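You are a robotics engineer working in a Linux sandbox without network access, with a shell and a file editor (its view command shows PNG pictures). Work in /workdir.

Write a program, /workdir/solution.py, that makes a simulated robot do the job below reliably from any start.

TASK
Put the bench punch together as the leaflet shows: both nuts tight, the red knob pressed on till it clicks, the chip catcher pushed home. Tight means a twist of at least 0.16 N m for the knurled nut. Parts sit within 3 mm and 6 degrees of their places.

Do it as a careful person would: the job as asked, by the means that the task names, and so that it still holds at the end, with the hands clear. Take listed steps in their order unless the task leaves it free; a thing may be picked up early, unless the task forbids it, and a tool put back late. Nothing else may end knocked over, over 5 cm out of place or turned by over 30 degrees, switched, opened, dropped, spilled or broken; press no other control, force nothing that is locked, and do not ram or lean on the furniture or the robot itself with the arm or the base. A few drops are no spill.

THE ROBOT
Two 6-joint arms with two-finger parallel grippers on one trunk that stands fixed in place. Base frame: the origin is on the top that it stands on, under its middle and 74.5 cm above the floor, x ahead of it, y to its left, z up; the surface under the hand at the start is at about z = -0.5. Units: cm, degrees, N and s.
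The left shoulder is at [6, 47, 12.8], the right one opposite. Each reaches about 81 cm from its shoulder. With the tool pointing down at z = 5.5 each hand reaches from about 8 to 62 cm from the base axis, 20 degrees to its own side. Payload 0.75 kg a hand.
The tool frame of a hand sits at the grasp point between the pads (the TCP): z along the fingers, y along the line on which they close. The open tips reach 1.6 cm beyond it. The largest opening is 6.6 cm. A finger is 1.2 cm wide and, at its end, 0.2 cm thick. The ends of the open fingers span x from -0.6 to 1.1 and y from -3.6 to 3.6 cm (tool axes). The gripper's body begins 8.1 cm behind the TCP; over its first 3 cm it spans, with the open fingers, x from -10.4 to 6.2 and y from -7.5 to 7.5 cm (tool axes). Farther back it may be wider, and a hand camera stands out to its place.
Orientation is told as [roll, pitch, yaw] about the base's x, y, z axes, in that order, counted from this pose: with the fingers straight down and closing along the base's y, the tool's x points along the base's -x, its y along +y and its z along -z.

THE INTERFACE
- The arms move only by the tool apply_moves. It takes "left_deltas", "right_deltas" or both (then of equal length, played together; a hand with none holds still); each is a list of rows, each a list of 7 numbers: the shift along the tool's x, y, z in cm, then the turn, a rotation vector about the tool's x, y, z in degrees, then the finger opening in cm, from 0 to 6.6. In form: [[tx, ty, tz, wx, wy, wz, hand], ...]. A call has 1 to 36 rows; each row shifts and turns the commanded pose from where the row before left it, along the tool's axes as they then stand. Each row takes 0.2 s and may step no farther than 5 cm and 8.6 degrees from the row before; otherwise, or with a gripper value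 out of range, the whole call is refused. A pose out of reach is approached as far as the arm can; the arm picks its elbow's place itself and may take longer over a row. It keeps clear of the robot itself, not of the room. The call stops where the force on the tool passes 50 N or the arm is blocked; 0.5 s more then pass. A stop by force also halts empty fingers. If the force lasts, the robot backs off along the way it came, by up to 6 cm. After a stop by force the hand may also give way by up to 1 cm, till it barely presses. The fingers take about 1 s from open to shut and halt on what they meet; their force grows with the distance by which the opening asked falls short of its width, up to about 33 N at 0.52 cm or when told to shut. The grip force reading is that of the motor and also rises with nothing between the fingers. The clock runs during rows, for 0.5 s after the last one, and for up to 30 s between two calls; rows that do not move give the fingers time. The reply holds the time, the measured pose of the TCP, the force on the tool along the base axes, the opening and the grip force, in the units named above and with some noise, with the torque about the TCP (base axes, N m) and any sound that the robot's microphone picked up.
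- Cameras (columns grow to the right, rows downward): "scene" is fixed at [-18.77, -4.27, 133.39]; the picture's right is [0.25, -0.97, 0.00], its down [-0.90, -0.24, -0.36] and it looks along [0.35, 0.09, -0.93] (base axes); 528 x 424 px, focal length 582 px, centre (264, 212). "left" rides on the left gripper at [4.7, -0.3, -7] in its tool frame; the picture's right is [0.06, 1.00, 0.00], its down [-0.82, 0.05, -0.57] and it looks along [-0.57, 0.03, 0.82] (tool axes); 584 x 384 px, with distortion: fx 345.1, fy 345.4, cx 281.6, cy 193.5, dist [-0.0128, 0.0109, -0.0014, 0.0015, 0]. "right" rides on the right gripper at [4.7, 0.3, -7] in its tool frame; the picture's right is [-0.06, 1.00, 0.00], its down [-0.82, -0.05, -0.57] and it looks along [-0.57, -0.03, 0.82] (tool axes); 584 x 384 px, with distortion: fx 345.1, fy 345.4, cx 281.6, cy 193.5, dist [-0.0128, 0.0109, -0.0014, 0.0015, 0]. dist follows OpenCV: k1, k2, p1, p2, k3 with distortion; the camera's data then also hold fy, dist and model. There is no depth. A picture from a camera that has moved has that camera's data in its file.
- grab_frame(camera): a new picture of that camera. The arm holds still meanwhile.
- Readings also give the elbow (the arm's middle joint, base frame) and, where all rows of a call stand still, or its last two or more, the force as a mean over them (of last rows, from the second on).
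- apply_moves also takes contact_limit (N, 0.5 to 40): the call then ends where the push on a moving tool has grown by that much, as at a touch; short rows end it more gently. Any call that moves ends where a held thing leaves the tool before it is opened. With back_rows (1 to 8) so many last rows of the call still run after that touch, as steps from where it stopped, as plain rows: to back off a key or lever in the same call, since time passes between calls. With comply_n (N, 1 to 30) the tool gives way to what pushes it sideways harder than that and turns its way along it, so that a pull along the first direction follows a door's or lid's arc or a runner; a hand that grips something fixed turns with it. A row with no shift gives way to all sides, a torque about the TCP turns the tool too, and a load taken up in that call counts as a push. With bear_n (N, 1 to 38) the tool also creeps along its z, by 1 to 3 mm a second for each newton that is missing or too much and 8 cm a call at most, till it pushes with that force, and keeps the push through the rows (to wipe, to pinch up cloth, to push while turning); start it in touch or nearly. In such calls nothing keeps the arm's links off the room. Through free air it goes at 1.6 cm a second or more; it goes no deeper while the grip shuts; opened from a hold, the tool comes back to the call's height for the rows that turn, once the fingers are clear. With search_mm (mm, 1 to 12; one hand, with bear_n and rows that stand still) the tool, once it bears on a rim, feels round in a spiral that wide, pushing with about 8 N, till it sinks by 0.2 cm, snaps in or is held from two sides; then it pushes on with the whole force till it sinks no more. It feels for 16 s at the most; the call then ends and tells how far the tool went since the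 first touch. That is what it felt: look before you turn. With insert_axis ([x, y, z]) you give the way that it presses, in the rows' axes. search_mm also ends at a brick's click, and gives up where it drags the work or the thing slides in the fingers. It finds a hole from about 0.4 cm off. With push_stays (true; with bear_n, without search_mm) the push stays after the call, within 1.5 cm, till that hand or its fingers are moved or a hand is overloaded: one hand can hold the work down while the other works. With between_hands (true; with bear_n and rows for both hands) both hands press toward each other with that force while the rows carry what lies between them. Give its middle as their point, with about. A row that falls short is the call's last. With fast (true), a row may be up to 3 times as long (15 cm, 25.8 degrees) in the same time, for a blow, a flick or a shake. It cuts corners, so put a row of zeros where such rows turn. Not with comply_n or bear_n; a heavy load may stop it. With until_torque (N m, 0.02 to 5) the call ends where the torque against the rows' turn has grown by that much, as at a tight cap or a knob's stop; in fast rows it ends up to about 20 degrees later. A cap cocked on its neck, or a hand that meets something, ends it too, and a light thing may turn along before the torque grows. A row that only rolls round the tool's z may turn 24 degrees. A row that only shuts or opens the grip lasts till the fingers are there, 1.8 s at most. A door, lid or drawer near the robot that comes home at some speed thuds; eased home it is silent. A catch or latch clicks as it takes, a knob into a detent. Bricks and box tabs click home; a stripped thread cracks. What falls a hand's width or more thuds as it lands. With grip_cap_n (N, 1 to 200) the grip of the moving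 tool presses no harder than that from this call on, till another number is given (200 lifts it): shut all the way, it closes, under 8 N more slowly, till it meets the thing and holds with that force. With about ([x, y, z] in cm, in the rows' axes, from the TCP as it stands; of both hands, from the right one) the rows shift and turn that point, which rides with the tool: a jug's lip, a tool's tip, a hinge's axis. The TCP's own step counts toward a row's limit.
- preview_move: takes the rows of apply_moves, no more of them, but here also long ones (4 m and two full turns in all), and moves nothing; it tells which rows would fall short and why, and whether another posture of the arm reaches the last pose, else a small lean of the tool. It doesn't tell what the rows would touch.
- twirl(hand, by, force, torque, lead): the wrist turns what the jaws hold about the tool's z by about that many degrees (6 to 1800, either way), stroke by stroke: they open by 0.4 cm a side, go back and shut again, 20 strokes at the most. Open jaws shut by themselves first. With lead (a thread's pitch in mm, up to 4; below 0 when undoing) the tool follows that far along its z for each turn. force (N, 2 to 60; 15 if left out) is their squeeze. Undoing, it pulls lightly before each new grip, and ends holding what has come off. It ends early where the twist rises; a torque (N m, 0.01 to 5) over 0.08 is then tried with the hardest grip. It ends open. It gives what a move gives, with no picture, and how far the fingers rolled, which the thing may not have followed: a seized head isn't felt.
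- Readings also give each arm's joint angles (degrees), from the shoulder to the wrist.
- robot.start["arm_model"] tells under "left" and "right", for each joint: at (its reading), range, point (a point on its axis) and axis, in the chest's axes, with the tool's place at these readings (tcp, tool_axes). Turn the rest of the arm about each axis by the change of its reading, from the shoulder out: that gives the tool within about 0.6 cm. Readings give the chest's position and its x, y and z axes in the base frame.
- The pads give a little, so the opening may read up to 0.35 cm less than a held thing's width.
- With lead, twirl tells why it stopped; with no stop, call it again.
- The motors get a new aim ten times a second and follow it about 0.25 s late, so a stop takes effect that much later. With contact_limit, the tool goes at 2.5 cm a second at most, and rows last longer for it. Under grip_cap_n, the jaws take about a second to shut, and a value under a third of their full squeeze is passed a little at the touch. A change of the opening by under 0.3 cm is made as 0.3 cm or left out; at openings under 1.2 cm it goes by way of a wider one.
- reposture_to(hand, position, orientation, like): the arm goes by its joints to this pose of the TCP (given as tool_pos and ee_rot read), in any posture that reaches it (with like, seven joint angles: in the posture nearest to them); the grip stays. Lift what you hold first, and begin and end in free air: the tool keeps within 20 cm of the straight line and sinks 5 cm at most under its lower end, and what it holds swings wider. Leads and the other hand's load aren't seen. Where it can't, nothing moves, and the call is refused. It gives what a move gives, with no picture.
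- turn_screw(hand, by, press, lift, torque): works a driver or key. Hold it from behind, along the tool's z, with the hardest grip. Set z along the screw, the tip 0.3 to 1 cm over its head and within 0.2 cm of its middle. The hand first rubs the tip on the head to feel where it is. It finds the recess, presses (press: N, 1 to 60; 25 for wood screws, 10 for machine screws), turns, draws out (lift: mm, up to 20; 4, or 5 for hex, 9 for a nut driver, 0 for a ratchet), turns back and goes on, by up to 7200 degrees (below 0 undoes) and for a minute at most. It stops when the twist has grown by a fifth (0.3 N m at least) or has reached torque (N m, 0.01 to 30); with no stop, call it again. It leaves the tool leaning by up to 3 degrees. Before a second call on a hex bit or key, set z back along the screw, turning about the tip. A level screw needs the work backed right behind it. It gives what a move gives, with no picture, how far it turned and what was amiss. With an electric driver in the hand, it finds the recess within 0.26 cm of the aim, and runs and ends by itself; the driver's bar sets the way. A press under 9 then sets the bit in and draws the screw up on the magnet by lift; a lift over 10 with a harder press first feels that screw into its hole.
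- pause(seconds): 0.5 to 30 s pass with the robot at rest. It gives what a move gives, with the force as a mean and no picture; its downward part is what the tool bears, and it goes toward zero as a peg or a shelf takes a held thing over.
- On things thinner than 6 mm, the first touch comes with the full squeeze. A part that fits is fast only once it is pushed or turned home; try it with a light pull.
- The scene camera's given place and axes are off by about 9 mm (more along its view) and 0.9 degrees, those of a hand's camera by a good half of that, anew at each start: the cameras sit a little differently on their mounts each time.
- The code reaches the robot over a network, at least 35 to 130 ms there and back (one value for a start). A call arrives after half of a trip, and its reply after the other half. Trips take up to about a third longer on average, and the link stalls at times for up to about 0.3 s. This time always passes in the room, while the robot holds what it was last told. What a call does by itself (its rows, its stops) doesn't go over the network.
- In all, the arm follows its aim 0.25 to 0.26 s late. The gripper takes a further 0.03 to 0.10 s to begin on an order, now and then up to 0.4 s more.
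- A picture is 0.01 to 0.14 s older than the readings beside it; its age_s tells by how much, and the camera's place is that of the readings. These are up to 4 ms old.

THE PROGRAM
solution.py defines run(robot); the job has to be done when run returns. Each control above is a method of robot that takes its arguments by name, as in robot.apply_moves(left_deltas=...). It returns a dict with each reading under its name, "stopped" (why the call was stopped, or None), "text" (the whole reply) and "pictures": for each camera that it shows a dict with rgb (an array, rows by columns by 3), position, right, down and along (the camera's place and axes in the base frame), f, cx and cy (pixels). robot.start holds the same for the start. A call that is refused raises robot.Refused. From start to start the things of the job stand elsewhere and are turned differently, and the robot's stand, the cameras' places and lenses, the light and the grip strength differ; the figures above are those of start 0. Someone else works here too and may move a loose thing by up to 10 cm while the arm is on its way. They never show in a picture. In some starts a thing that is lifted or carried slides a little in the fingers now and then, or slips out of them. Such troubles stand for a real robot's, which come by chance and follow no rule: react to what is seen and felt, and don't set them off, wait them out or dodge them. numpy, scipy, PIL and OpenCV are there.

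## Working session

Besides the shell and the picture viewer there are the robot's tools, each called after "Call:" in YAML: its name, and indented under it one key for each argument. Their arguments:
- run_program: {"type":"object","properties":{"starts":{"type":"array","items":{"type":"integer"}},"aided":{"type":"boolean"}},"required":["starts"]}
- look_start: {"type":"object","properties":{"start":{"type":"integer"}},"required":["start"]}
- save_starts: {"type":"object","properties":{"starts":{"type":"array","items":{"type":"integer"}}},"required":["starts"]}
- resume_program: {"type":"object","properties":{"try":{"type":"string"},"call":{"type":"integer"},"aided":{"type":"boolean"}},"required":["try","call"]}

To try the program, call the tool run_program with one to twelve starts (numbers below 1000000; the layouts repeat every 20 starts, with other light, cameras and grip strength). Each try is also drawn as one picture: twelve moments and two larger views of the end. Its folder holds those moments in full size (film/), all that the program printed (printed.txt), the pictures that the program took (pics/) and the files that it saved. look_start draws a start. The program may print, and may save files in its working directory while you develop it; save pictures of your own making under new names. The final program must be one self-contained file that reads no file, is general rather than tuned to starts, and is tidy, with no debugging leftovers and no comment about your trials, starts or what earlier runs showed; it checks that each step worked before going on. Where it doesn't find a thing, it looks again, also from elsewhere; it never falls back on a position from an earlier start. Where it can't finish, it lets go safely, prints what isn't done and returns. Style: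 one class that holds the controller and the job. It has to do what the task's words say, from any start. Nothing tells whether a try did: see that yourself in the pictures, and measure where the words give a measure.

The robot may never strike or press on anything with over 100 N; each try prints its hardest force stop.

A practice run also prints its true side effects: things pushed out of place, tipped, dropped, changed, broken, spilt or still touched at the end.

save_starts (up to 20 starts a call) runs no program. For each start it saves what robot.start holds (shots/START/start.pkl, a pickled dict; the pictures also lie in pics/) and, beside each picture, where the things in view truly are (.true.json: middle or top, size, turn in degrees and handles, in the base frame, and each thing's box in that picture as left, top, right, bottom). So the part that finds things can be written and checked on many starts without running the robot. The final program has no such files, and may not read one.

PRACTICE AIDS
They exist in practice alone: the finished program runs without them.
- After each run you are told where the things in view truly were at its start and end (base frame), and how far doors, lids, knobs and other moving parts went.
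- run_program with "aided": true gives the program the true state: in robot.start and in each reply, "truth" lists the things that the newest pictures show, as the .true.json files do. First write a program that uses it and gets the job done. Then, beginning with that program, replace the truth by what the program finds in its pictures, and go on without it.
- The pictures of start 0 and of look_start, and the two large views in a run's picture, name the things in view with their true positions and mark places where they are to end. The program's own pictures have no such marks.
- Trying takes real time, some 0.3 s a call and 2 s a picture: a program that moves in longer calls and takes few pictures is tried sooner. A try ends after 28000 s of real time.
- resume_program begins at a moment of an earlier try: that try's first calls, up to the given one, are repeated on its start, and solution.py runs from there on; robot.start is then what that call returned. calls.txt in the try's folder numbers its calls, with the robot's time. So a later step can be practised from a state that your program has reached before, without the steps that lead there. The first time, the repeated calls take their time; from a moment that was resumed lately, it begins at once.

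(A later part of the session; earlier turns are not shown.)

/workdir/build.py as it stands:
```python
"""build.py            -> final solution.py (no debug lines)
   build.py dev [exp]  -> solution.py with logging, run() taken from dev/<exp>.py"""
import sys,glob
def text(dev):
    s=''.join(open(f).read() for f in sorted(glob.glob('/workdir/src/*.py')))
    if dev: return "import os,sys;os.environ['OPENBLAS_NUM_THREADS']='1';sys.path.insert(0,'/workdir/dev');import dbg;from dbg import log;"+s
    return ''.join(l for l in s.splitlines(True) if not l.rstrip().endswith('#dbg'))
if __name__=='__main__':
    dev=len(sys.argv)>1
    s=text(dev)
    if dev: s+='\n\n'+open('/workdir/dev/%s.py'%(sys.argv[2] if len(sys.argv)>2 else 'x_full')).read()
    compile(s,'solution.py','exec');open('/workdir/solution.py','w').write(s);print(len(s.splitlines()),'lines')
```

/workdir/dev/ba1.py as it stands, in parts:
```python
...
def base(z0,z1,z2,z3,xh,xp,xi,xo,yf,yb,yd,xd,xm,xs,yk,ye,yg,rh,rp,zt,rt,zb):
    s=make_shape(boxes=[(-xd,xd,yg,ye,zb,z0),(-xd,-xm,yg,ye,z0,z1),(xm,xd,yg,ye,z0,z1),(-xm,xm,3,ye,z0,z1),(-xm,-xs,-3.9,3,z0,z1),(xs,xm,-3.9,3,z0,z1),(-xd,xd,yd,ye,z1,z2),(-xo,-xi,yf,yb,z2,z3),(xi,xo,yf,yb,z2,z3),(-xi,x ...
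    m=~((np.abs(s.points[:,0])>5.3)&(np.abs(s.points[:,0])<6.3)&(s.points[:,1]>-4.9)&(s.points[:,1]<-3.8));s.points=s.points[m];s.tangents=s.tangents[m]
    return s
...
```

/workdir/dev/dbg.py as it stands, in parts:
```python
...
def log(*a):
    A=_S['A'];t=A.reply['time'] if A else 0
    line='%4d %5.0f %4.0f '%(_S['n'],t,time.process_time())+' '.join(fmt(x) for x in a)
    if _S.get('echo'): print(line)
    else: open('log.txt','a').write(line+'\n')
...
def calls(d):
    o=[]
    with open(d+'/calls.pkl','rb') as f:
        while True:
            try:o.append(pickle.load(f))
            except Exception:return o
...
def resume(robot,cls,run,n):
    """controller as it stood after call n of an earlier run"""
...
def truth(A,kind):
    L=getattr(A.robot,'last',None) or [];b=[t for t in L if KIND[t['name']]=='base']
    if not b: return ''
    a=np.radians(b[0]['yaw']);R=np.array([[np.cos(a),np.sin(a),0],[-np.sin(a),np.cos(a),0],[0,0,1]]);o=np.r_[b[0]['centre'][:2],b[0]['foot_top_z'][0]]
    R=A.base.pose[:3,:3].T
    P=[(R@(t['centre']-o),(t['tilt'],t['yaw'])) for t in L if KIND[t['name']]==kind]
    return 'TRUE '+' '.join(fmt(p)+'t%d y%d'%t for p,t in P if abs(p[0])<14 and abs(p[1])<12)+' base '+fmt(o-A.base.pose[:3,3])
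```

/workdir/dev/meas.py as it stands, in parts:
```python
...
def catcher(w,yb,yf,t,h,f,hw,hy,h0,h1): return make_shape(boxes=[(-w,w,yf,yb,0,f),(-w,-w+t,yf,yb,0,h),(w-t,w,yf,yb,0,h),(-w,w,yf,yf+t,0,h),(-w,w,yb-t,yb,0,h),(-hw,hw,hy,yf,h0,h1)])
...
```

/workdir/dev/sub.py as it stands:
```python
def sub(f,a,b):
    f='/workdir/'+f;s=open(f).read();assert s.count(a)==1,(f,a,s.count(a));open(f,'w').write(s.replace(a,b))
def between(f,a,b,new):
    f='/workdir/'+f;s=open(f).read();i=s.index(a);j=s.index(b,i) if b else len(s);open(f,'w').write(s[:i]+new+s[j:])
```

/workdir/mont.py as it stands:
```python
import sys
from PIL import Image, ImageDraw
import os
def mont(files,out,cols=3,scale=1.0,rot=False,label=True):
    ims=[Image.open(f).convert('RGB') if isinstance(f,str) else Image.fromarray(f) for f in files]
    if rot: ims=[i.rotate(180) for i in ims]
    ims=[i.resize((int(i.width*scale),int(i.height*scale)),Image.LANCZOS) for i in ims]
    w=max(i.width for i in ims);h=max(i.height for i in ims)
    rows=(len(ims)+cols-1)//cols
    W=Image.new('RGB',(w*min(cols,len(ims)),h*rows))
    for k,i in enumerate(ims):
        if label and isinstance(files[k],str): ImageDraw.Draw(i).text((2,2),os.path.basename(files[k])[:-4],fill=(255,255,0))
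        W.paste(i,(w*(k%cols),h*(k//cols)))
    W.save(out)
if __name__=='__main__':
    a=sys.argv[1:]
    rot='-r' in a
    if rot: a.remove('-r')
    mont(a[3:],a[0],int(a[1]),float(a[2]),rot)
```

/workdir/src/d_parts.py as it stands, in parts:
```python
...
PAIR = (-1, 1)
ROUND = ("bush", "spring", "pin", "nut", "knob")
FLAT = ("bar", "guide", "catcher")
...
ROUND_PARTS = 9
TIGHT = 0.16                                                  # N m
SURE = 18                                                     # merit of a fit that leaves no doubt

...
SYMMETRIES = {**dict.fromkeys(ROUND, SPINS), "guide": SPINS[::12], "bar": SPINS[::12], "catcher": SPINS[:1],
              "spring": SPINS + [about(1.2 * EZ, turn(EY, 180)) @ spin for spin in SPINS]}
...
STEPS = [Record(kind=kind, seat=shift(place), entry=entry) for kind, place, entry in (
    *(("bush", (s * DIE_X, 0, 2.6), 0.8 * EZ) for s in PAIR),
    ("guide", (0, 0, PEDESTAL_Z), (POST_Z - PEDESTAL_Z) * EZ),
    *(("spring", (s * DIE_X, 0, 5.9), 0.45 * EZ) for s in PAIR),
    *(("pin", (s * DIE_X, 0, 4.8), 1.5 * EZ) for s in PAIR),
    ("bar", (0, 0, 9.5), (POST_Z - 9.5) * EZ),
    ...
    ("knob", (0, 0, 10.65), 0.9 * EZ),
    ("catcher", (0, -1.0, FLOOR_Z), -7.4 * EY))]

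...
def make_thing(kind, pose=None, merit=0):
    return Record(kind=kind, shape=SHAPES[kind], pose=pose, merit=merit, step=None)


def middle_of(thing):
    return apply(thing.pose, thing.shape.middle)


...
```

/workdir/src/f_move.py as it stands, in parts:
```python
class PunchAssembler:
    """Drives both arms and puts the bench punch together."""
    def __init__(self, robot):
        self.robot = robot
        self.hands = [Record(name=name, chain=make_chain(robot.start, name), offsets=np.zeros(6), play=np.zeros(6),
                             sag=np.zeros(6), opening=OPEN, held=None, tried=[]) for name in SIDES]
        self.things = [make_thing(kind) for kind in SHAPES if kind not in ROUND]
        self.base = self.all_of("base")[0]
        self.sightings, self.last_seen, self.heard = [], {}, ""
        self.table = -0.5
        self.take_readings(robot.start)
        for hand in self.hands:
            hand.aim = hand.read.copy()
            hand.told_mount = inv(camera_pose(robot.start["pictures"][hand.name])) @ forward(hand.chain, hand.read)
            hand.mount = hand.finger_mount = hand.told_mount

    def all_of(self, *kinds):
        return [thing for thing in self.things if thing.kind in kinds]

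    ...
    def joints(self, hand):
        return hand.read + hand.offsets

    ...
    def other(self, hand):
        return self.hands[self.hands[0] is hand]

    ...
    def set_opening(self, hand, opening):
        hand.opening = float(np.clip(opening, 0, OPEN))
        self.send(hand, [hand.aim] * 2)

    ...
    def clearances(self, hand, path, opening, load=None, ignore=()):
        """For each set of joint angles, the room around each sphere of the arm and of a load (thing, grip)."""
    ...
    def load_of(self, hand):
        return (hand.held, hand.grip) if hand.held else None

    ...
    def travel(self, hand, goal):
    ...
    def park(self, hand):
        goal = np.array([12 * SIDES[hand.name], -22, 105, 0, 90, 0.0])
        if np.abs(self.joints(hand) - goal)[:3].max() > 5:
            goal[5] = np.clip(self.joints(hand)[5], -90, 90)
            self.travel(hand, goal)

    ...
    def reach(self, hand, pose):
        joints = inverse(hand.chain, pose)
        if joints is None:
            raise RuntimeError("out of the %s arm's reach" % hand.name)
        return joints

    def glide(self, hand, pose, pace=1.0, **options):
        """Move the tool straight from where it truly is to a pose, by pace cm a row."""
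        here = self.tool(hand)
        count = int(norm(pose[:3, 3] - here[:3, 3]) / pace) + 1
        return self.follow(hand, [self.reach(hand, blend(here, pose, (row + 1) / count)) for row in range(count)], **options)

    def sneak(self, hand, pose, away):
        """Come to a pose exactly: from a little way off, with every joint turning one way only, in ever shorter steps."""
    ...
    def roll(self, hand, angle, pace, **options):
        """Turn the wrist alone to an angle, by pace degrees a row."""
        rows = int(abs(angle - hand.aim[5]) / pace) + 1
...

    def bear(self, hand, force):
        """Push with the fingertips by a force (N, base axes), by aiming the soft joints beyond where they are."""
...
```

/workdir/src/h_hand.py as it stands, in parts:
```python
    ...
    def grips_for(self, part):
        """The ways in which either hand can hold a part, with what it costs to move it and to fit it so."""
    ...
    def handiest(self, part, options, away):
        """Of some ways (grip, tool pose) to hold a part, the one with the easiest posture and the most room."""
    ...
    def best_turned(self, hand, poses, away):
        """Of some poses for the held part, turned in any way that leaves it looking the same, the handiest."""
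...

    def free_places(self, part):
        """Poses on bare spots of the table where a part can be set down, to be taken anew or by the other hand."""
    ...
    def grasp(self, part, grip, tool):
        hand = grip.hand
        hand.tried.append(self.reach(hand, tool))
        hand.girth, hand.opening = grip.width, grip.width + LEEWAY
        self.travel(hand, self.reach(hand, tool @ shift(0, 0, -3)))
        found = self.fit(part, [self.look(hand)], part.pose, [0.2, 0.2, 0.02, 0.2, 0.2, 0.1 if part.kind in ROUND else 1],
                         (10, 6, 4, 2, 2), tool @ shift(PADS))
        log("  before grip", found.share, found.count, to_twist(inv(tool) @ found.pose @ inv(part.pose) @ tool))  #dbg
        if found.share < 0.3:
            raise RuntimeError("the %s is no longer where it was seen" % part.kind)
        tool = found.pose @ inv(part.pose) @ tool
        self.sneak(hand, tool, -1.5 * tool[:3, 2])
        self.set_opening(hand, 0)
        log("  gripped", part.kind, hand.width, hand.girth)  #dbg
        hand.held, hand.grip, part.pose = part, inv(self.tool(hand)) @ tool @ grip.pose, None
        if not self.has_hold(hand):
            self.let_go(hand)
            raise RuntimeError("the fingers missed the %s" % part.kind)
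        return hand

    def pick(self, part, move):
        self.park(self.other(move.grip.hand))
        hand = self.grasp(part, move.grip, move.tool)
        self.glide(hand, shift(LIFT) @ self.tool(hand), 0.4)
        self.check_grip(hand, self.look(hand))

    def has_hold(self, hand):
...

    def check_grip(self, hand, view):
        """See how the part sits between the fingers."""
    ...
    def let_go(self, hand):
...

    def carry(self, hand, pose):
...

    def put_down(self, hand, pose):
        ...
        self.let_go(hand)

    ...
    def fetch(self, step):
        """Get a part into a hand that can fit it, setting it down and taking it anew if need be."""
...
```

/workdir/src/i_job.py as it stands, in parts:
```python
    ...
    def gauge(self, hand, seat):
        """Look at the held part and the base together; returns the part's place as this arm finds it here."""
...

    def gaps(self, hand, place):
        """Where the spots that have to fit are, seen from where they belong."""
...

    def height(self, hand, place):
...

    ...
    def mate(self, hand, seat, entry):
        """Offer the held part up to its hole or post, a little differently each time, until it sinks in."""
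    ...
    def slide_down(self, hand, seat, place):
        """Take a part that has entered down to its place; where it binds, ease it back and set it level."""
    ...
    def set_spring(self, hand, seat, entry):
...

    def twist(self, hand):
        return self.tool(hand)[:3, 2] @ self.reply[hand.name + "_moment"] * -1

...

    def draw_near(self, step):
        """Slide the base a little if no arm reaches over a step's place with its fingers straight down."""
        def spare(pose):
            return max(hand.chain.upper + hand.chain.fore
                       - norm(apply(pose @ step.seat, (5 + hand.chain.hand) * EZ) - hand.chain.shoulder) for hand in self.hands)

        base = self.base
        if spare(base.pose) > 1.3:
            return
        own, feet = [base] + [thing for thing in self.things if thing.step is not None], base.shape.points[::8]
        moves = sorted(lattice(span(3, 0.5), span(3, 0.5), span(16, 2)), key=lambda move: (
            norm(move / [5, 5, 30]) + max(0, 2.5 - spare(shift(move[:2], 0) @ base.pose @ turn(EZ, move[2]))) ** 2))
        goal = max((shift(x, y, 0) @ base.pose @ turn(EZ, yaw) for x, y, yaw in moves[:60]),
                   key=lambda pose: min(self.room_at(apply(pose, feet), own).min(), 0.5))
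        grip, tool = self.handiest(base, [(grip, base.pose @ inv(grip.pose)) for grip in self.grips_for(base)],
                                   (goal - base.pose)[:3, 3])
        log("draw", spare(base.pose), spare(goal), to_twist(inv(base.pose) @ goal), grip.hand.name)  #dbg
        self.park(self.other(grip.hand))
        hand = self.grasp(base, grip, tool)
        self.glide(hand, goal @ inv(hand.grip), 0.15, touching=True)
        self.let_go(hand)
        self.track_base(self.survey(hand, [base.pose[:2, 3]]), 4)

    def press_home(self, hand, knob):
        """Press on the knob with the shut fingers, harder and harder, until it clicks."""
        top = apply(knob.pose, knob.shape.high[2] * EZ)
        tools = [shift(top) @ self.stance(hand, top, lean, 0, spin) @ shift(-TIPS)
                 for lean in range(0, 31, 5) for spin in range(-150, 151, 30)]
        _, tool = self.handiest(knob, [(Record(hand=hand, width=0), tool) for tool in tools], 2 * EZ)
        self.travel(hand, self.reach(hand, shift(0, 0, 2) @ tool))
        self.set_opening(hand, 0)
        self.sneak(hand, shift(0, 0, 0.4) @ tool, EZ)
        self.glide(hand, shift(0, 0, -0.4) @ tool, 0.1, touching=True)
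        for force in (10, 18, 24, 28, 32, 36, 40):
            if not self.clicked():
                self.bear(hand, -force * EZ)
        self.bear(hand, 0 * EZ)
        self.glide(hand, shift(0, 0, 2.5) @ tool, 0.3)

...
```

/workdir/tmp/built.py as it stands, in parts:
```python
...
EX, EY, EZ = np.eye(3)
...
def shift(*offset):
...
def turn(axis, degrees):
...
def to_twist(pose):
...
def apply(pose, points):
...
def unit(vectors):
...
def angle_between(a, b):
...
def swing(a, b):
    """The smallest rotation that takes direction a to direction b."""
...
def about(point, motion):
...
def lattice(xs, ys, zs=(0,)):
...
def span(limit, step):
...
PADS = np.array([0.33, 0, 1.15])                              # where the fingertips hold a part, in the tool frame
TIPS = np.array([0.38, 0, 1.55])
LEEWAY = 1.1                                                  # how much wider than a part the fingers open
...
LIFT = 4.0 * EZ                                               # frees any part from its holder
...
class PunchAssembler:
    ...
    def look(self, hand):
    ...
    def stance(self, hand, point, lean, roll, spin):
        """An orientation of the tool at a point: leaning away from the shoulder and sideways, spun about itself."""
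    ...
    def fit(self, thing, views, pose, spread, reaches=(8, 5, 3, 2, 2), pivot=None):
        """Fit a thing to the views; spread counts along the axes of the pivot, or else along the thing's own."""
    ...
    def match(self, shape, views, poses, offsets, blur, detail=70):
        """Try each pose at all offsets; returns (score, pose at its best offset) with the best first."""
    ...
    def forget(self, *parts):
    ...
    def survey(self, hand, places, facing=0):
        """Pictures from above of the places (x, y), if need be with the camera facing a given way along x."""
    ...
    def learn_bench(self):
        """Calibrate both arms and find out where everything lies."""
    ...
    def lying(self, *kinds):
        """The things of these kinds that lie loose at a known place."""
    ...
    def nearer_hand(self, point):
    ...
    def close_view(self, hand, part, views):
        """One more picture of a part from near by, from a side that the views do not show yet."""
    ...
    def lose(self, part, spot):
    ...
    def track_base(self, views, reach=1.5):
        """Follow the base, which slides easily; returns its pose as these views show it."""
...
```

```bash
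cd /workdir && cat > tmp/e1.py <<'E'
import sys;sys.path.insert(0,'/workdir/dev')
from sub import *
between('src/i_job.py','    def twist(self, hand):','    def draw_near','''    def tighten(self, hand):
        """Twist the nut harder and harder; True once it stands well over the twist asked for."""
        self.bear(hand, -8 * EZ)
        for _ in range(8):
            self.roll(hand, hand.aim[5] + 1.2, 1)
            twist = -self.tool(hand)[:3, 2] @ self.reply[hand.name + "_moment"]
            log("  twist", twist, hand.aim[5], hand.read[5])  #dbg
            if twist > WRIST_FRICTION + 1.8 * TIGHT:
                return True
        return False

    def screw_down(self, hand, place):
        """Turn the nut down its thread stroke by stroke until it is tight."""
        for _ in range(14):
            self.bear(hand, -5 * EZ)
            tight = not self.roll(hand, 160, 9, until_torque=0.12) and self.tighten(hand)
            self.bear(hand, 0 * EZ)
            self.check_grip(hand, self.look(hand))
            log("  stroke", self.gaps(hand, place), dbg.truth(self, "nut"))  #dbg
            if tight and self.height(hand, place) < 0.35:
                return
            nut = self.tool(hand) @ hand.grip
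            self.set_opening(hand, hand.girth + 1.6)
            self.roll(hand, -168, 23)
            upright = swing(self.tool(hand)[:3, 2], -EZ) @ self.tool(hand)
            error = apply(upright, PADS * [0.1, 1, 1]) - apply(nut, 0.9 * EZ)
            log("  back", error)  #dbg
            if norm(error * [1, 1, 0.5]) > 0.15:
                self.sneak(hand, shift(-error) @ upright, 0.6 * EZ)
            self.set_opening(hand, 0)
            hand.grip = inv(self.tool(hand)) @ nut
            if not self.has_hold(hand):
                break
        raise RuntimeError("the nut did not come tight")

''')
between('src/i_job.py','    def press_home(self',None,'''    def point_at(self, part, point, way, stroke):
        """Set shut fingertips before a point of a part, to push it one way; returns the hand and the pose of touch."""
        options = [(Record(hand=hand, width=0), shift(point + stroke * way) @ self.stance(hand, point, *angles) @ shift(-TIPS))
                   for hand in self.hands for angles in itertools.product(range(-30, 41, 10), span(30, 15), span(150, 30))]
        grip, tool = self.handiest(part, [option for option in options if option[1][:3, 2] @ way > 0.3], -(stroke + 2) * way)
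        hand, tool = grip.hand, shift(-stroke * way) @ tool
        hand.tried.append(self.reach(hand, tool))
        self.park(self.other(hand))
        self.travel(hand, self.reach(hand, shift(2 * EZ - way) @ tool))
        self.set_opening(hand, 0)
        self.sneak(hand, shift(-0.7 * way - 0.3 * way[2] ** 2 * EZ) @ tool, EZ)
        return hand, tool

    def press_knob(self, knob):
        """Press on the knob, harder and harder, until it clicks."""
        hand, tool = self.point_at(knob, apply(knob.pose, knob.shape.high[2] * EZ), -EZ, 0)
        self.glide(hand, shift(0, 0, -0.4) @ tool, 0.1, touching=True)
        for force in (10, 18, 24, 28, 32, 36, 40):
            if not self.clicked():
                self.bear(hand, -force * EZ)
        self.bear(hand, 0 * EZ)
        self.glide(hand, shift(0, 0, 2.5) @ tool, 0.3)
        if not self.clicked():
            raise RuntimeError("the knob did not click")

    def clicked(self):
        return "snap" in self.heard or "click" in self.heard

    def creep(self, hand, tool, way):
        """Go one way toward a pose, in steps too short to shove the base; returns by how much the tool falls short."""
        before, short = np.inf, (tool - self.tool(hand))[:3, 3] @ way
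        while 0.25 < short < before - 0.15:
            self.glide(hand, shift(-max(short - 0.9, 0) * way) @ tool, 0.15, touching=True)
            before, short = short, (tool - self.tool(hand))[:3, 3] @ way
            log("  creep", short, (self.tool(hand) - tool)[:3, 3] + short * way, np.array(self.reply[hand.name + "_wrist_force"]))  #dbg
        return short

    def slide_in(self, hand, seat, entry):
        """Start the catcher into the low slot with its far end dipped, so that this end keeps to the floor."""
        dipped = shift(0, -entry, 0) @ about(hand.held.shape.high[1] * EY, turn(EX, -6))
        self.carry(hand, self.base.pose @ seat @ shift(0, -0.8, 1.8) @ dipped)
        for attempt in range(4):
            place = self.gauge(hand, seat)
            self.sneak(hand, place @ shift(0, -0.5, 0.8) @ dipped @ inv(hand.grip), 0.7 * EZ)
            for pose in (shift(0, 1.0, 0.6) @ dipped, shift(0, 1.7, -0.45) @ dipped, shift(0, 3.2, -0.55) @ dipped,
                         shift(0, 5.5 - entry, -0.05)):
                if self.creep(hand, place @ pose @ inv(hand.grip), place[:3, 1]) > 0.6:
                    break
            place = self.gauge(hand, seat)
            log("  slid", to_twist(inv(place) @ self.tool(hand) @ hand.grip), dbg.truth(self, "catcher"))  #dbg
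            depth = self.gaps(hand, place)[0, 1] + entry
            if depth > 4:
                return
            self.glide(hand, shift(-(depth + 0.8) * place[:3, 1]) @ self.tool(hand), 0.3, touching=True)
            self.glide(hand, shift(0, 0, 2) @ self.tool(hand), 0.3)
        raise RuntimeError("the catcher would not go in")

    def push_catcher(self, catcher, place):
        """Push the catcher on by its handle until it stops."""
        way, stroke = place[:3, 1], (place - catcher.pose)[:3, 3] @ place[:3, 1]
        hand, tool = self.point_at(catcher, apply(place, [0, catcher.shape.low[1] - stroke, 0.7]), way, stroke)
        self.creep(hand, shift((stroke + 1.5) * way) @ tool, way)
        self.bear(hand, 4 * way)
        self.bear(hand, 0 * way)
        self.glide(hand, shift(2.5 * EZ - 2.5 * way) @ self.tool(hand), 0.4)
        catcher.pose = place

    # ------------------------------------------------------------------------ the job

    def has_entered(self, kind, pose, step):
        """Whether a part at a pose is caught on the posts or in the slot that lead to a step's place."""
        local, way = inv(self.base.pose @ step.seat) @ pose, unit(step.entry)
        along = local[:3, 3] @ way
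        return (kind == step.kind and local[2, 2] > 0.97 and norm(local[:3, 3] - along * way) < 0.6
                and along < norm(step.entry) - {"guide": 0.4, "bar": 0.4, "nut": 0.15, "knob": 0.4, "catcher": 3}.get(kind, np.inf))

    def confirm(self, part, step):
        """Look whether a part that was let go sits at its place; if not, note where it is on the way there."""
        hand, views = self.nearer_hand(middle_of(part)), []
        for _ in range(3):
            views += self.close_view(hand, part, views)
            if len(views) > 1:
                place = self.track_base(views, 3) @ step.seat
                found = self.fit(part, views, place, [0.2] * 3 + [5, 5, 2 if part.kind in FLAT else 0.01])
                off = norm(apply(found.pose - place, part.shape.middle))
                log("confirm", part.kind, found.share, found.count, off, to_twist(inv(place) @ found.pose), dbg.truth(self, part.kind))  #dbg
                if found.share > 0.45 and off < 0.3 and angle_between(found.pose[:3, 2], place[:3, 2]) < 6:
                    part.pose = self.base.pose @ step.seat
                    return True
        self.trace(part, step, views)
        return False

    def trace(self, part, step, views):
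        """Find a part anywhere along the way to its place, or else count it as lost."""
        place = self.base.pose @ step.seat
        offsets = np.outer(np.linspace(0, 1.1, 60), step.entry)[:, None] + lattice(span(0.3, 0.15), span(0.3, 0.15))
        poses = [place @ turn(EX, roll) @ turn(EY, pitch) for roll in span(6, 6) for pitch in span(4, 4)]
        found = max((self.fit(part, views, pose, [0.3] * 3 + [5, 5, 2 if part.kind in FLAT else 0.01])
                     for _, pose in self.match(part.shape, views, poses, offsets.reshape(-1, 3) @ place[:3, :3].T, 3)[:4]),
                    key=lambda fit: fit.merit)
        log("trace", part.kind, found.share, found.merit, to_twist(inv(place) @ found.pose))  #dbg
        part.pose, part.step = found.pose, None
        if found.merit < 4:
            self.lose(part, place[:3, 3])

    def insert(self, step, entered):
        """Bring a part to a step's place and let it go there; one that has already entered is taken as it sits."""
        if entered:
            grips = [grip for grip in self.grips_for(entered) if grip.fitting < 1]
            hand = self.grasp(entered, *self.handiest(entered, [
                (grip, tool) for grip in grips for tool in entered.pose @ SYMMETRIES[step.kind] @ inv(grip.pose)], EZ))
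            pose = min(self.base.pose @ step.seat @ SYMMETRIES[step.kind], key=lambda pose: norm(pose - self.tool(hand) @ hand.grip))
        else:
            hand = self.fetch(step)
            pose = self.best_turned(hand, [self.base.pose @ step.seat], self.base.pose[:3, :3] @ step.entry + 1.8 * EZ)
            self.heard = ""
        part, seat, entry = hand.held, inv(self.base.pose) @ pose, norm(step.entry)
        if step.kind == "spring":
            self.set_spring(hand, seat, entry)
        elif step.kind == "catcher":
            self.slide_in(hand, seat, entry)
        else:
            place = self.gauge(hand, seat) if entered else self.mate(hand, seat, entry)
            if step.kind == "nut":
                self.screw_down(hand, place)
            else:
                self.slide_down(hand, seat, place)
        self.let_go(hand)
        return part

    def do_step(self, number):
        step = STEPS[number]
        part = next((part for part in self.lying(step.kind) if self.has_entered(part.kind, part.pose, step)), None)
        if step.kind == "nut" and not part:
            self.draw_near(step)
        if not part or step.kind not in ("knob", "catcher"):
            part = self.insert(step, part)
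        if step.kind == "knob":
            self.press_knob(part)
        if step.kind == "catcher":
            self.push_catcher(part, self.base.pose @ step.seat)
        if not self.confirm(part, step):
            raise RuntimeError("the %s does not sit right" % step.kind)
        part.step = number
        for hand in self.hands:
            hand.tried = []
        log("DONE", number, step.kind)  #dbg

    def free_hands(self, step):
        """Get both hands empty and clear: a part that has entered stays, any other is laid on the table."""
        for hand in self.hands:
            part = hand.held
            if part and hand.width < hand.girth / 3:
                hand.held = None
                self.lose(part, self.tool(hand)[:3, 3])
            elif part and (part is self.base or self.has_entered(part.kind, self.tool(hand) @ hand.grip, step)):
                self.let_go(hand)
            if self.clearances(hand, [self.joints(hand)], hand.width, self.load_of(hand)).min() < 1:
                self.glide(hand, shift(LIFT) @ self.tool(hand), 0.4)
            if hand.held:
                self.put_down(hand, self.best_turned(hand, self.free_places(part), LIFT))

    def take_stock(self, step):
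        """After a mishap, make sure of the base, of a part that may have fallen into place, and of bare springs."""
        self.track_base(self.survey(self.nearer_hand(self.base.pose[:3, 3]), [self.base.pose[:2, 3]]), 12)
        place = self.base.pose @ step.seat
        if step.kind in self.last_seen and norm((self.last_seen[step.kind] - place[:3, 3])[:2]) < 3 + norm(step.entry[:2]):
            part = make_thing(step.kind, merit=2 * SURE) if step.kind in ROUND else self.all_of(step.kind)[0]
            self.forget(part)
            self.things.append(part)
            part.pose = place @ shift(step.entry)
            self.confirm(part, step)
        for spring in self.all_of("spring"):
            if spring.step is not None and spring.step + len(PAIR) in self.open_steps():
                self.confirm(spring, STEPS[spring.step])

    def open_steps(self):
        return [number for number in range(len(STEPS)) if all(thing.step != number for thing in self.things)]

    def work(self):
        """Take the leaflet's steps in order; a step that goes wrong is begun anew, a few times."""
        failures, mishap = [0] * len(STEPS), None
        while self.open_steps() and max(failures) < TRIES:
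            try:
                if mishap:
                    self.free_hands(mishap)
                    self.take_stock(mishap)
                    mishap = None
                self.do_step(self.open_steps()[0])
            except self.troubles as trouble:
                log("TROUBLE", self.open_steps()[0], trouble if type(trouble) is RuntimeError else dbg.trace())  #dbg
                mishap, self.cause = STEPS[self.open_steps()[0]], trouble
                failures[self.open_steps()[0]] += 1

    def assemble(self):
        try:
            self.learn_bench()
            self.work()
            if self.open_steps():
                self.free_hands(STEPS[self.open_steps()[0]])
            for hand in self.hands:
                self.park(hand)
        except self.troubles as trouble:
            log("GAVE UP", dbg.trace())  #dbg
            self.cause = trouble
        if self.open_steps():
            print("Stopped, as %s. Not fitted: %s." % (self.cause, ", ".join(STEPS[number].kind for number in self.open_steps())))
        else:
            print("The bench punch is together.")


def run(robot):
    PunchAssembler(robot).assemble()
''')
sub('src/d_parts.py','TIGHT = 0.16                                                  # N m\n','TIGHT, WRIST_FRICTION = 0.16, 0.12                            # N m\nTRIES = 6                                                     # of each step\n')
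sub('src/d_parts.py','-7.4 * EY','-8.4 * EY')
sub('src/f_move.py','''        self.robot = robot
''','''        self.robot, self.cause = robot, None
        self.troubles = (RuntimeError, LookupError, ValueError, robot.Refused)
''')
sub('src/h_hand.py','''        hand.girth, hand.opening = grip.width, grip.width + LEEWAY
''','''        hand.girth, hand.opening = grip.width, grip.width + LEEWAY
        self.park(self.other(hand))
''')
sub('src/h_hand.py','''        self.park(self.other(move.grip.hand))
''','')
sub('src/i_job.py','''        self.park(self.other(grip.hand))
        hand = self.grasp(base''','''        hand = self.grasp(base''')
E
python3 tmp/e1.py && cat >> dev/dbg.py <<'E'
def trace():
    import traceback;return traceback.format_exc()
E
cat > dev/x_nut.py <<'E'
import traceback
def run(robot):
    A=dbg.resume(robot,PunchAssembler,'013_start35',572)
    try:
        h=A.hands[0]
        for k in A.hands: k.tried=[]
        f=A.fetch;A.fetch=lambda s:h;d=A.draw_near;A.draw_near=lambda s:0
        global WRIST_FRICTION
        WRIST_FRICTION=0.45
        A.do_step(8);A.fetch=f
        for n in (10,11,):
            try: A.do_step(n)
            except RuntimeError as e: log('TROUBLE',e)
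    except Exception: log(traceback.format_exc());print('EXC')
E
python3 build.py dev x_nut
```

```text
1766 lines
```

Call:
resume_program:
  try: "013_start35"
  call: 572
  aided: true

```text
start 35: the program ran to its end; ended at 1710 s after 234 calls; force stops 0; side effects: pp nut0 is still touched; picture: runs/023_start35/film.png
truly, at the start (base frame, cm): bench punch base middle [28.5, 3.1, 5.3], turned 178.0 degrees; chip catcher middle [23.9, 34.1, 1.1], turned -25.0 degrees; guide block middle [42.0, 29.5, 2.1], turned -90.0 degrees; press bar middle [34.4, 29.5, 2.2], turned -90.0 degrees; die bush middle [37.4, -14.9, 1.0], turned 87.0 degrees; punch spring middle [22.9, -20.6, 1.4], turned -83.0 degrees; cutter pin middle [37.6, -20.8, 2.5], turned -39.0 degrees; die bush middle [18.9, -20.8, 1.0], turned 23.0 degrees; punch spring middle [34.2, -29.3, 1.4], turned 6.0 degrees; cutter pin middle [39.4, -26.5, 2.5], turned 22.0 degrees; knurled nut middle [29.8, -13.5, 0.3], turned 13.0 degrees; knurled nut middle [18.0, -27.0, 0.4], turned -27.0 degrees; palm knob middle [25.2, 13.5, 1.1], turned -14.0 degrees; punch parts board middle [32.3, -23.0, 1.2], turned -90.0 degrees; punch bar board middle [32.2, 29.5, 0.3], turned -90.0 degrees; punch leaflet middle [57.2, 1.5, 12.6], turned -90.0 degrees
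truly, at the end (base frame, cm): bench punch base middle [28.4, 3.5, 5.3], turned 179.0 degrees; chip catcher middle [23.9, 34.1, 1.1], turned -25.0 degrees; guide block middle [28.4, 3.5, 4.9], turned -1.0 degrees; press bar middle [28.4, 3.5, 9.9], turned 0.0 degrees; punch spring middle [32.4, 3.5, 6.5], turned -97.0 degrees; punch spring middle [24.5, 3.5, 6.5], turned 54.0 degrees; knurled nut middle [38.6, 3.4, 10.8], turned 52.0 degrees; knurled nut middle [39.0, -12.6, 0.1], turned -109.0 degrees; palm knob middle [25.2, 13.5, 1.1], turned -14.0 degrees; punch leaflet middle [57.2, 1.5, 12.6], turned -90.0 degrees; punch parts board middle [32.3, -23.1, 1.2], turned -90.0 degrees; punch bar board middle [32.2, 29.5, 0.3], turned -90.0 degrees
EXC
```

```bash
cd /workdir; grep -v -E "sneak|in hand|bear|back" runs/023_start35/log.txt | cut -c1-190
```

```text
 574  1330    1   base 0.75 191.49 True [0.05 -0.03 0.05 -0.41 0.04 -0.01]
 578  1337    1   hover 0 [0.06 -0.02 0.41]
 579  1341    1   down 0.42 [0.03 -0.01 0.79]
 580  1341    1   base 0.79 167.64 True [-0.03 -0.00 0.08 -0.47 0.11 -0.15]
 580  1341    1   seen [-0.02 -0.02 -0.46] TRUE [-10.21 0.34 12.20]t0 y50 base [-0.26 -0.35 0.11]
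 584  1350    1   stroke [-0.06 0.03 0.69] TRUE [-10.21 0.34 12.10]t0 y-88 base [-0.26 -0.35 0.11]
 597  1379    1   stroke [-0.04 0.02 0.56] TRUE [-10.21 0.34 12.00]t0 y-55 base [-0.26 -0.35 0.11]
 609  1405    2   stroke [-0.07 0.01 0.44] TRUE [-10.21 0.34 11.90]t0 y-20 base [-0.26 -0.35 0.11]
 621  1434    2   stroke [-0.17 0.02 0.32] TRUE [-10.21 0.24 11.80]t0 y14 base [-0.26 -0.35 0.11]
 633  1461    2   stroke [-0.17 0.06 0.25] TRUE [-10.21 0.24 11.70]t0 y47 base [-0.26 -0.25 0.11]
 645  1488    2   stroke [-0.27 0.10 0.16] TRUE [-10.20 0.14 11.50]t0 y79 base [-0.26 -0.25 0.11]
 657  1515    2   stroke [-0.29 0.09 0.01] TRUE [-10.20 0.14 11.40]t0 y113 base [-0.26 -0.25 0.11]
 666  1530    3   >> apply_moves stopped in row 7 (left hand): the torque grew by the amount asked; the commanded pose is now the measured one stopped in row 7 (left hand): the torque grew b
 668  1536    3   twist 0.07 -114.13 -115.10
 669  1537    3   twist 0.36 -112.93 -114.40
 670  1538    3   twist 0.36 -111.73 -113.17
 671  1539    3   twist 0.36 -110.53 -112.26
 672  1540    3   twist 0.39 -109.33 -110.95
 673  1541    3   twist 0.33 -108.13 -109.57
 674  1542    3   twist 0.42 -106.93 -108.53
 675  1543    3   twist 0.39 -105.73 -107.43
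 677  1545    3   stroke [-0.36 0.09 0.03] TRUE [-10.20 0.14 11.40]t0 y58 base [-0.36 -0.15 0.11]
 687  1559    3   >> apply_moves stopped in row 3 (left hand): the torque grew by the amount asked; the commanded pose is now the measured one stopped in row 3 (left hand): the torque grew b
 689  1563    3   twist 0.29 -160.88 -162.71
 690  1564    3   twist 0.59 -159.68 -161.80
 691  1565    3   twist 0.64 -158.48 -160.74
 692  1566    3   twist 0.56 -157.28 -159.52
 693  1567    3   twist 0.60 -156.08 -158.32
 694  1568    3   twist 0.57 -154.88 -157.47
 695  1569    3   twist 0.44 -153.68 -155.84
 696  1570    3   twist 0.38 -152.48 -154.32
 698  1572    3   stroke [-0.89 0.11 0.03] TRUE [-10.20 0.04 11.40]t0 y51 base [-0.36 -0.05 0.11]
 707  1584    3   >> apply_moves stopped in row 2 (left hand): the torque grew by the amount asked; the commanded pose is now the measured one stopped in row 2 (left hand): the torque grew b
 709  1588    3   twist 0.59 -164.04 -165.99
 710  1589    3   twist 0.62 -162.84 -165.09
 711  1590    3   twist 0.63 -161.64 -163.92
 712  1591    3   twist 0.67 -160.44 -162.92
 713  1592    3   twist 0.55 -159.24 -161.55
 714  1593    3   twist 0.65 -158.04 -160.65
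 715  1594    3   twist 0.61 -156.84 -159.18
 716  1595    3   twist 0.63 -155.64 -158.08
 718  1597    3   stroke [-1.21 0.29 0.21] TRUE [-10.20 0.04 11.40]t0 y51 base [-0.36 -0.05 0.11]
 727  1610    3   >> apply_moves stopped in row 2 (left hand): the torque grew by the amount asked; the commanded pose is now the measured one stopped in row 2 (left hand): the torque grew b
 729  1613    3   twist 0.54 -163.46 -165.60
 730  1614    3   twist 0.55 -162.26 -164.93
 731  1615    3   twist 0.60 -161.06 -163.52
 732  1616    3   twist 0.56 -159.86 -162.35
 733  1618    3   twist 0.53 -158.66 -161.04
 734  1618    3   twist 0.51 -157.46 -159.83
 735  1620    3   twist 0.48 -156.26 -158.74
 736  1621    3   twist 0.52 -155.06 -157.38
 738  1622    4   stroke [-1.15 0.50 0.21] TRUE [-10.20 -0.06 11.40]t0 y52 base [-0.36 0.05 0.11]
 747  1635    4   >> apply_moves stopped in row 2 (left hand): the torque grew by the amount asked; the commanded pose is now the measured one stopped in row 2 (left hand): the torque grew b
 749  1638    4   twist 0.51 -163.45 -165.53
 750  1639    4   twist 0.59 -162.25 -164.52
 751  1640    4   twist 0.58 -161.05 -163.25
 752  1642    4   twist 0.57 -159.85 -162.23
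 753  1643    4   twist 0.58 -158.65 -160.72
 754  1644    4   twist 0.61 -157.45 -159.85
 755  1645    4   twist 0.65 -156.25 -158.36
 756  1646    4   twist 0.63 -155.05 -157.46
 758  1647    4   stroke [-1.09 0.59 0.15] TRUE [-10.20 -0.06 11.40]t0 y52 base [-0.36 0.05 0.11]
 768  1662    4   >> apply_moves stopped in row 2 (left hand): the torque grew by the amount asked; the commanded pose is now the measured one stopped in row 2 (left hand): the torque grew b
 770  1666    4   twist 0.52 -163.81 -165.64
 771  1666    4   twist 0.58 -162.61 -164.88
 772  1668    4   twist 0.59 -161.41 -163.66
 773  1669    4   twist 0.55 -160.21 -162.39
 774  1670    4   twist 0.60 -159.01 -161.29
 775  1671    4   twist 0.56 -157.81 -159.90
 776  1672    4   twist 0.62 -156.61 -158.73
 777  1673    4   twist 0.60 -155.41 -157.56
 779  1674    4   stroke [-1.02 0.72 0.10] TRUE [-10.20 -0.06 11.40]t0 y52 base [-0.36 0.05 0.11]
 788  1687    4   >> apply_moves stopped in row 2 (left hand): the torque grew by the amount asked; the commanded pose is now the measured one stopped in row 2 (left hand): the torque grew b
 790  1690    4   twist 0.48 -163.56 -165.87
 791  1692    4   twist 0.65 -162.36 -164.91
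 792  1693    4   twist 0.61 -161.16 -163.60
 793  1694    4   twist 0.64 -159.96 -162.63
 794  1695    4   twist 0.61 -158.76 -161.31
 795  1696    4   twist 0.61 -157.56 -160.14
 796  1697    4   twist 0.60 -156.36 -159.14
 797  1698    4   twist 0.32 -155.16 -157.05
 799  1700    4   stroke [-1.06 0.81 0.16] TRUE [-10.20 -0.06 11.40]t0 y52 base [-0.36 0.05 0.11]
  File "solution.py", line 1762, in run
    A.do_step(8);A.fetch=f
    ~~~~~~~~~^^^
  File "solution.py", line 1674, in do_step
    part = self.insert(step, part)
  File "solution.py", line 1662, in insert
    self.screw_down(hand, place)
    ~~~~~~~~~~~~~~~^^^^^^^^^^^^^
  File "solution.py", line 1514, in screw_down
    raise RuntimeError("the nut did not come tight")
RuntimeError: the nut did not come tight
```

```bash
cd /workdir && cat > tmp/e2.py <<'E'
import sys;sys.path.insert(0,'/workdir/dev')
from sub import *
between('src/i_job.py','    def tighten(self, hand):','    def draw_near','''    def tighten(self, hand, twist):
        """Turn on by small steps; True once the nut stands the given twist."""
        self.bear(hand, -8 * EZ)
        for _ in range(9):
            self.roll(hand, hand.aim[5] + 0.8, 1)
            log("  twist", -self.tool(hand)[:3, 2] @ self.reply[hand.name + "_moment"], hand.aim[5], hand.read[5])  #dbg
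            if -self.tool(hand)[:3, 2] @ self.reply[hand.name + "_moment"] > twist + WRIST_FRICTION:
                return True
        return False

    def screw_down(self, hand, place):
        """Turn the nut down stroke by stroke until it stands well over the twist asked for, as far as the pads allow."""
        nut, twist = self.tool(hand) @ hand.grip, 2.2 * TIGHT
        for _ in range(15):
            self.bear(hand, -5 * EZ)
            stuck = not self.roll(hand, 160, 9, until_torque=0.12)
            tight = stuck and self.tighten(hand, twist)
            self.bear(hand, 0 * EZ)
            hand.grip = inv(self.tool(hand)) @ nut
            self.check_grip(hand, self.look(hand))
            log("  stroke", self.gaps(hand, place), dbg.truth(self, "nut"))  #dbg
            if tight and self.height(hand, place) < 0.45:
                return
            nut, twist = self.tool(hand) @ hand.grip, max(twist - 0.3 * TIGHT * stuck, 1.3 * TIGHT)
            self.set_opening(hand, hand.girth + 1.6)
            self.roll(hand, -168, 23)
            upright = swing(self.tool(hand)[:3, 2], -EZ) @ self.tool(hand)
            error = apply(upright, PADS * [0.1, 1, 1]) - apply(nut, 0.9 * EZ)
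            log("  back", error, self.tool(hand)[:3, 2] @ self.reply[hand.name + "_moment"])  #dbg
            if norm(error * [1, 1, 0.5]) > 0.15:
                self.sneak(hand, shift(-error) @ upright, 0.6 * EZ)
            self.set_opening(hand, 0)
            hand.grip = inv(self.tool(hand)) @ nut
            if not self.has_hold(hand):
                break
        raise RuntimeError("the nut did not come tight")

''')
E
python3 tmp/e2.py; cat > dev/x_nut.py <<'E'
import traceback
def run(robot):
    A=dbg.resume(robot,PunchAssembler,'013_start35',572)
    try:
        h=A.hands[0]
        for k in A.hands: k.tried=[]
        f=A.fetch;A.fetch=lambda s:h;d=A.draw_near;A.draw_near=lambda s:0
        A.screw_down=lambda h,p:A.roll(h,150,8);c=A.confirm;A.confirm=lambda *a:True
        A.do_step(8);A.confirm=c;A.fetch=f
        for n in (10,11,):
            try: A.do_step(n)
            except RuntimeError as e: log('TROUBLE',e)
    except Exception: log(traceback.format_exc());print('EXC')
E
python3 build.py dev x_nut
```

```text
1767 lines
```

Call:
resume_program:
  try: "013_start35"
  call: 572
  aided: true

```text
start 35: the program ran to its end; ended at 1588 s after 124 calls; force stops 1, the hardest at 50 N; side effects: none; picture: runs/024_start35/film.png
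truly, at the start (base frame, cm): bench punch base middle [28.5, 3.1, 5.3], turned 178.0 degrees; chip catcher middle [23.9, 34.1, 1.1], turned -25.0 degrees; guide block middle [42.0, 29.5, 2.1], turned -90.0 degrees; press bar middle [34.4, 29.5, 2.2], turned -90.0 degrees; die bush middle [37.4, -14.9, 1.0], turned 87.0 degrees; punch spring middle [22.9, -20.6, 1.4], turned -83.0 degrees; cutter pin middle [37.6, -20.8, 2.5], turned -39.0 degrees; die bush middle [18.9, -20.8, 1.0], turned 23.0 degrees; punch spring middle [34.2, -29.3, 1.4], turned 6.0 degrees; cutter pin middle [39.4, -26.5, 2.5], turned 22.0 degrees; knurled nut middle [29.8, -13.5, 0.3], turned 13.0 degrees; knurled nut middle [18.0, -27.0, 0.4], turned -27.0 degrees; palm knob middle [25.2, 13.5, 1.1], turned -14.0 degrees; punch parts board middle [32.3, -23.0, 1.2], turned -90.0 degrees; punch bar board middle [32.2, 29.5, 0.3], turned -90.0 degrees; punch leaflet middle [57.2, 1.5, 12.6], turned -90.0 degrees
truly, at the end (base frame, cm): bench punch base middle [28.5, 3.1, 5.3], turned 177.0 degrees; chip catcher middle [28.7, 6.4, 0.9], turned 176.0 degrees; guide block middle [28.4, 3.1, 4.9], turned -3.0 degrees; press bar middle [28.5, 3.0, 9.9], turned -3.0 degrees; die bush middle [32.4, 2.8, 2.8], turned -58.0 degrees; punch spring middle [32.5, 2.9, 6.5], turned -99.0 degrees; cutter pin middle [32.5, 3.0, 6.5], turned -42.0 degrees; die bush middle [24.5, 3.2, 2.8], turned 52.0 degrees; punch spring middle [24.5, 3.3, 6.5], turned 52.0 degrees; cutter pin middle [24.5, 3.3, 6.5], turned 66.0 degrees; knurled nut middle [38.7, 2.6, 11.5], turned -78.0 degrees; knurled nut middle [39.0, -12.6, 0.1], turned -109.0 degrees; palm knob middle [28.5, 3.0, 11.4], turned -18.0 degrees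; punch bar board middle [32.2, 29.5, 0.3], turned -90.0 degrees; punch leaflet middle [57.2, 1.5, 12.6], turned -90.0 degrees; punch parts board middle [32.3, -23.1, 1.2], turned -90.0 degrees
```

```bash
cd /workdir; grep -v -E "sneak|back" runs/024_start35/log.txt | cut -c1-190 | tail -60
```

```text
 615  1425    6   down -0.30 [0.30 0.18 0.80]
 616  1425    6   in hand knob 0.61 73.53 False [-0.12 -0.03 0.14 0.09 4.43 -0.02]
 616  1425    7   base 0.78 158.96 True [-0.15 0.02 0.07 -0.23 0.08 -0.09]
 616  1425    7   seen [0.18 0.07 -0.07] TRUE [-0.30 0.09 12.90]t2 y-17 base [-0.38 -0.38 0.11]
 621  1434    7   hover 2 [-0.05 -0.15 0.36]
 622  1438    7   down 0.10 [0.06 -0.10 0.17]
 623  1438    7   in hand knob 0.65 79.24 True [-0.00 0.01 0.00 0.00 -0.07 -0.00]
 623  1438    7   base 0.90 194.38 True [0.08 0.01 0.14 0.61 0.09 -0.25]
 623  1438    7   seen [0.23 -0.05 -0.80] TRUE [-0.10 -0.00 12.20]t3 y-17 base [-0.30 -0.36 0.11]
 633  1460    7   bear [-0.00 -0.00 -10.00] [-1.30 4.50 9.30] [-0.03 0.05 -0.04]
 634  1462    7   bear [-0.00 -0.00 -18.00] [-2.50 3.80 17.10] [0.00 -0.02 -0.01]
 635  1462    7   >> apply_moves None heard: snap
 635  1464    7   bear [-0.00 -0.00 -24.00] [-1.00 4.10 22.00] [0.00 -0.01 -0.12]
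 636  1465    7   bear [0.00 0.00 0.00] [0.70 -0.80 -1.50] [-0.00 0.01 0.03]
 641  1475    8   base 0.83 708.89 True [0.04 0.02 0.02 -0.51 -0.14 0.17]
 641  1475    8 confirm knob 0.67 197.10 0.06 [-0.00 -0.02 0.06 -0.11 -0.16 -0.00] TRUE [0.00 0.00 12.00]t0 y-18 base [-0.26 -0.35 0.11]
 641  1475    8 DONE 10 knob
 645  1484    8 inspect catcher 2 catcher 0.58 36.20 tilt 0.11 [23.30 34.33 0.10] [-0.01 0.01 -0.09]
 645  1484    9 plan catcher 1.05 l20:1.9 l19:0.4 [28.85 8.13]
 647  1487    9   before grip 0.57 133.10 [-0.10 -0.01 0.01 -0.01 -0.03 -0.05]
 652  1496    9   gripped catcher 2.32 2.36
 654  1499   10   in hand catcher 0.55 69.69 True [-0.06 -0.01 0.04 0.07 0.35 0.17]
 657  1510   10   in hand catcher 0.70 93.67 False [0.06 -0.03 0.17 -0.56 -5.26 -0.28]
 657  1510   10   base 0.63 55.70 False [-0.40 0.86 -0.02 0.03 -0.03 3.52]
 662  1520   10   creep 0.67 [0.01 0.00 -0.01] [-2.70 5.40 -1.10]
 663  1522   10   creep 0.29 [-0.01 -0.00 0.05] [-5.40 9.80 3.30]
 664  1523   10   creep 0.17 [0.02 0.00 0.03] [-3.10 5.00 2.70]
 665  1526   10   creep 0.34 [-0.00 -0.00 0.17] [-4.80 10.70 5.50]
 666  1527   10   creep 0.27 [-0.02 -0.00 0.13] [-6.30 11.00 4.60]
 667  1530   10   creep 1.24 [-0.01 -0.00 0.11] [-5.80 11.70 5.50]
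 668  1532   10   creep 0.77 [-0.09 -0.00 0.08] [-3.70 10.30 4.20]
 669  1534   10   creep 0.44 [-0.10 -0.00 0.07] [-5.40 10.30 3.50]
 670  1536   10   creep 0.35 [-0.06 -0.00 0.08] [-4.40 8.30 2.70]
 671  1538   10   creep 2.06 [-0.03 -0.00 -0.16] [2.60 -1.60 -2.50]
 672  1540   10   creep 1.80 [-0.04 -0.00 -0.18] [-3.80 9.60 4.40]
 673  1542   10   creep 1.62 [-0.02 -0.00 -0.15] [-5.30 12.90 2.50]
 674  1545   10   creep 1.40 [-0.07 -0.00 -0.17] [-4.10 9.70 3.90]
 675  1547   10   creep 1.19 [-0.05 -0.00 -0.17] [-6.00 12.60 5.10]
 676  1549   10   creep 1.03 [-0.08 -0.00 -0.14] [-3.90 11.80 5.10]
 677  1551   10   creep 0.92 [-0.08 -0.00 -0.14] [-5.80 14.20 5.00]
 678  1551   10   in hand catcher 0.68 61.94 False [-0.06 0.01 -0.02 -0.24 -4.04 0.49]
 678  1551   10   base 0.29 31.35 True [-0.03 -0.06 -0.03 0.01 0.12 -0.06]
 678  1551   10   slid [0.12 -3.74 0.01 2.95 0.17 -0.74] TRUE [-0.28 -4.09 1.50]t2 y180 base [-0.64 0.52 0.11]
 688  1568   11   >> apply_moves stopped in row 9 (left hand): the force on the tool passed its limit at 50 N (the readings are from after the stop); the commanded pose is now the measured o
 688  1570   11   creep 5.34 [0.28 0.01 0.89] [2.20 -2.60 1.90]
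 689  1570   11   >> apply_moves None stops so far: 1, the hardest at 50 N
 689  1573   11   creep 5.21 [0.39 0.02 0.78] [-11.50 22.90 29.00]
 690  1573   11   >> apply_moves None stops so far: 1, the hardest at 50 N
 690  1574   11   bear [0.17 -4.00 0.00] [0.70 5.80 7.80] [-0.02 -0.20 0.10]
 691  1574   11   >> apply_moves None stops so far: 1, the hardest at 50 N
 691  1576   11   bear [0.00 -0.00 0.00] [-1.90 -0.90 5.20] [-0.00 0.02 0.00]
 692  1576   11   >> apply_moves None stops so far: 1, the hardest at 50 N
 693  1579   11   >> apply_moves None stops so far: 1, the hardest at 50 N
 695  1583   11   >> apply_moves None stops so far: 1, the hardest at 50 N
 696  1588   12   base 0.54 951.83 False [0.30 -0.91 -0.03 -0.71 -0.14 -3.59]
 696  1588   12 confirm catcher 0.43 186.55 0.59 [-0.08 0.06 0.59 7.80 -0.20 -1.33] TRUE [-0.14 -3.30 1.50]t2 y176 base [-0.31 -0.38 0.11]
 696  1588   13   base 0.59 864.12 True [0.01 -0.00 -0.03 -0.72 -0.19 -0.00]
 696  1588   13 confirm catcher 0.42 180.74 0.59 [-0.02 0.04 0.59 7.53 0.90 0.40] TRUE [-0.14 -3.30 1.50]t2 y176 base [-0.29 -0.38 0.11]
 696  1588   13 trace catcher 0.67 39.89 [-0.19 -2.18 -0.06 0.09 -0.03 -0.92]
 696  1588   13 TROUBLE the catcher does not sit right
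```

```bash
cd /workdir/dev && cat > t_sag.py <<'E'
from v import *
import dbg
for run in ['013_start20','013_start21','013_start27','013_start29','013_start33','013_start35','024_start35']:
    C=dbg.calls('/workdir/runs/'+run);S={c['n']:pickle.loads(c['state'])['hands'] for c in C if c.get('state')}
    ends=[int(l.split()[0]) for l in open('/workdir/runs/'+run+'/log.txt') if ' sneak ' in l]
    D=[];
    for n in ends:
        if n-4 in S and n in S:
            k=int('right_deltas' in [c for c in C if c['n']==n][0]['kw'])
            D.append(np.abs([S[m][k]['sag']-S[n-3][k]['sag'] for m in range(n-3,n+1)]).max(0))
    a=np.array([[h['sag'] for h in s] for s in S.values()]).reshape(-1,6)
    print(run,'chg50',np.median(D,0),'95',np.percentile(D,95,0),'max',np.max(D,0));print('   sag',np.percentile(a,1,0),np.percentile(a,99,0))
for n in range(679,692): print(n,S[n][0]['sag'],S[n][0]['aim']-S[n][0]['read'])
E
python3 t_sag.py
```

```text
013_start20 chg50 [0.135 0.225 0.249 0.124 0.258 0.319] 95 [0.204 0.266 0.509 0.256 0.612 0.617] max [0.211 0.271 0.552 0.278 0.67  0.665]
   sag [-0.402 -0.821 -0.874 -1.392 -0.504 -0.424] [1.32  0.893 0.706 0.92  0.648 1.236]
013_start21 chg50 [0.115 0.188 0.258 0.21  0.319 0.374] 95 [0.3   0.369 0.545 0.614 0.511 0.764] max [0.515 0.439 0.605 1.402 0.585 1.273]
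   sag [-1.262 -1.097 -1.372 -4.794 -0.558 -1.795] [1.61  0.593 0.641 1.412 1.654 4.654]
013_start27 chg50 [0.118 0.22  0.301 0.315 0.347 0.29 ] 95 [0.342 0.852 1.201 0.41  0.965 0.462] max [0.396 0.941 1.451 0.437 1.1   0.47 ]
   sag [-1.285 -0.995 -0.957 -1.438 -0.872 -1.995] [1.858 1.113 0.406 1.544 1.444 1.478]
numpy/_core/fromnumeric.py:3860: RuntimeWarning: Mean of empty slice.
  return _methods._mean(a, axis=axis, dtype=dtype,
numpy/_core/_methods.py:144: RuntimeWarning: invalid value encountered in scalar divide
  ret = ret.dtype.type(ret / rcount)
Traceback (most recent call last):
  File "/workdir/dev/t_sag.py", line 12, in <module>
    print(run,'chg50',np.median(D,0),'95',np.percentile(D,95,0),'max',np.max(D,0));print('   sag',np.percentile(a,1,0),np.percentile(a,99,0))
                                          ~~~~~~~~~~~~~^^^^^^^^
IndexError: index -1 is out of bounds for axis 0 with size 0
```

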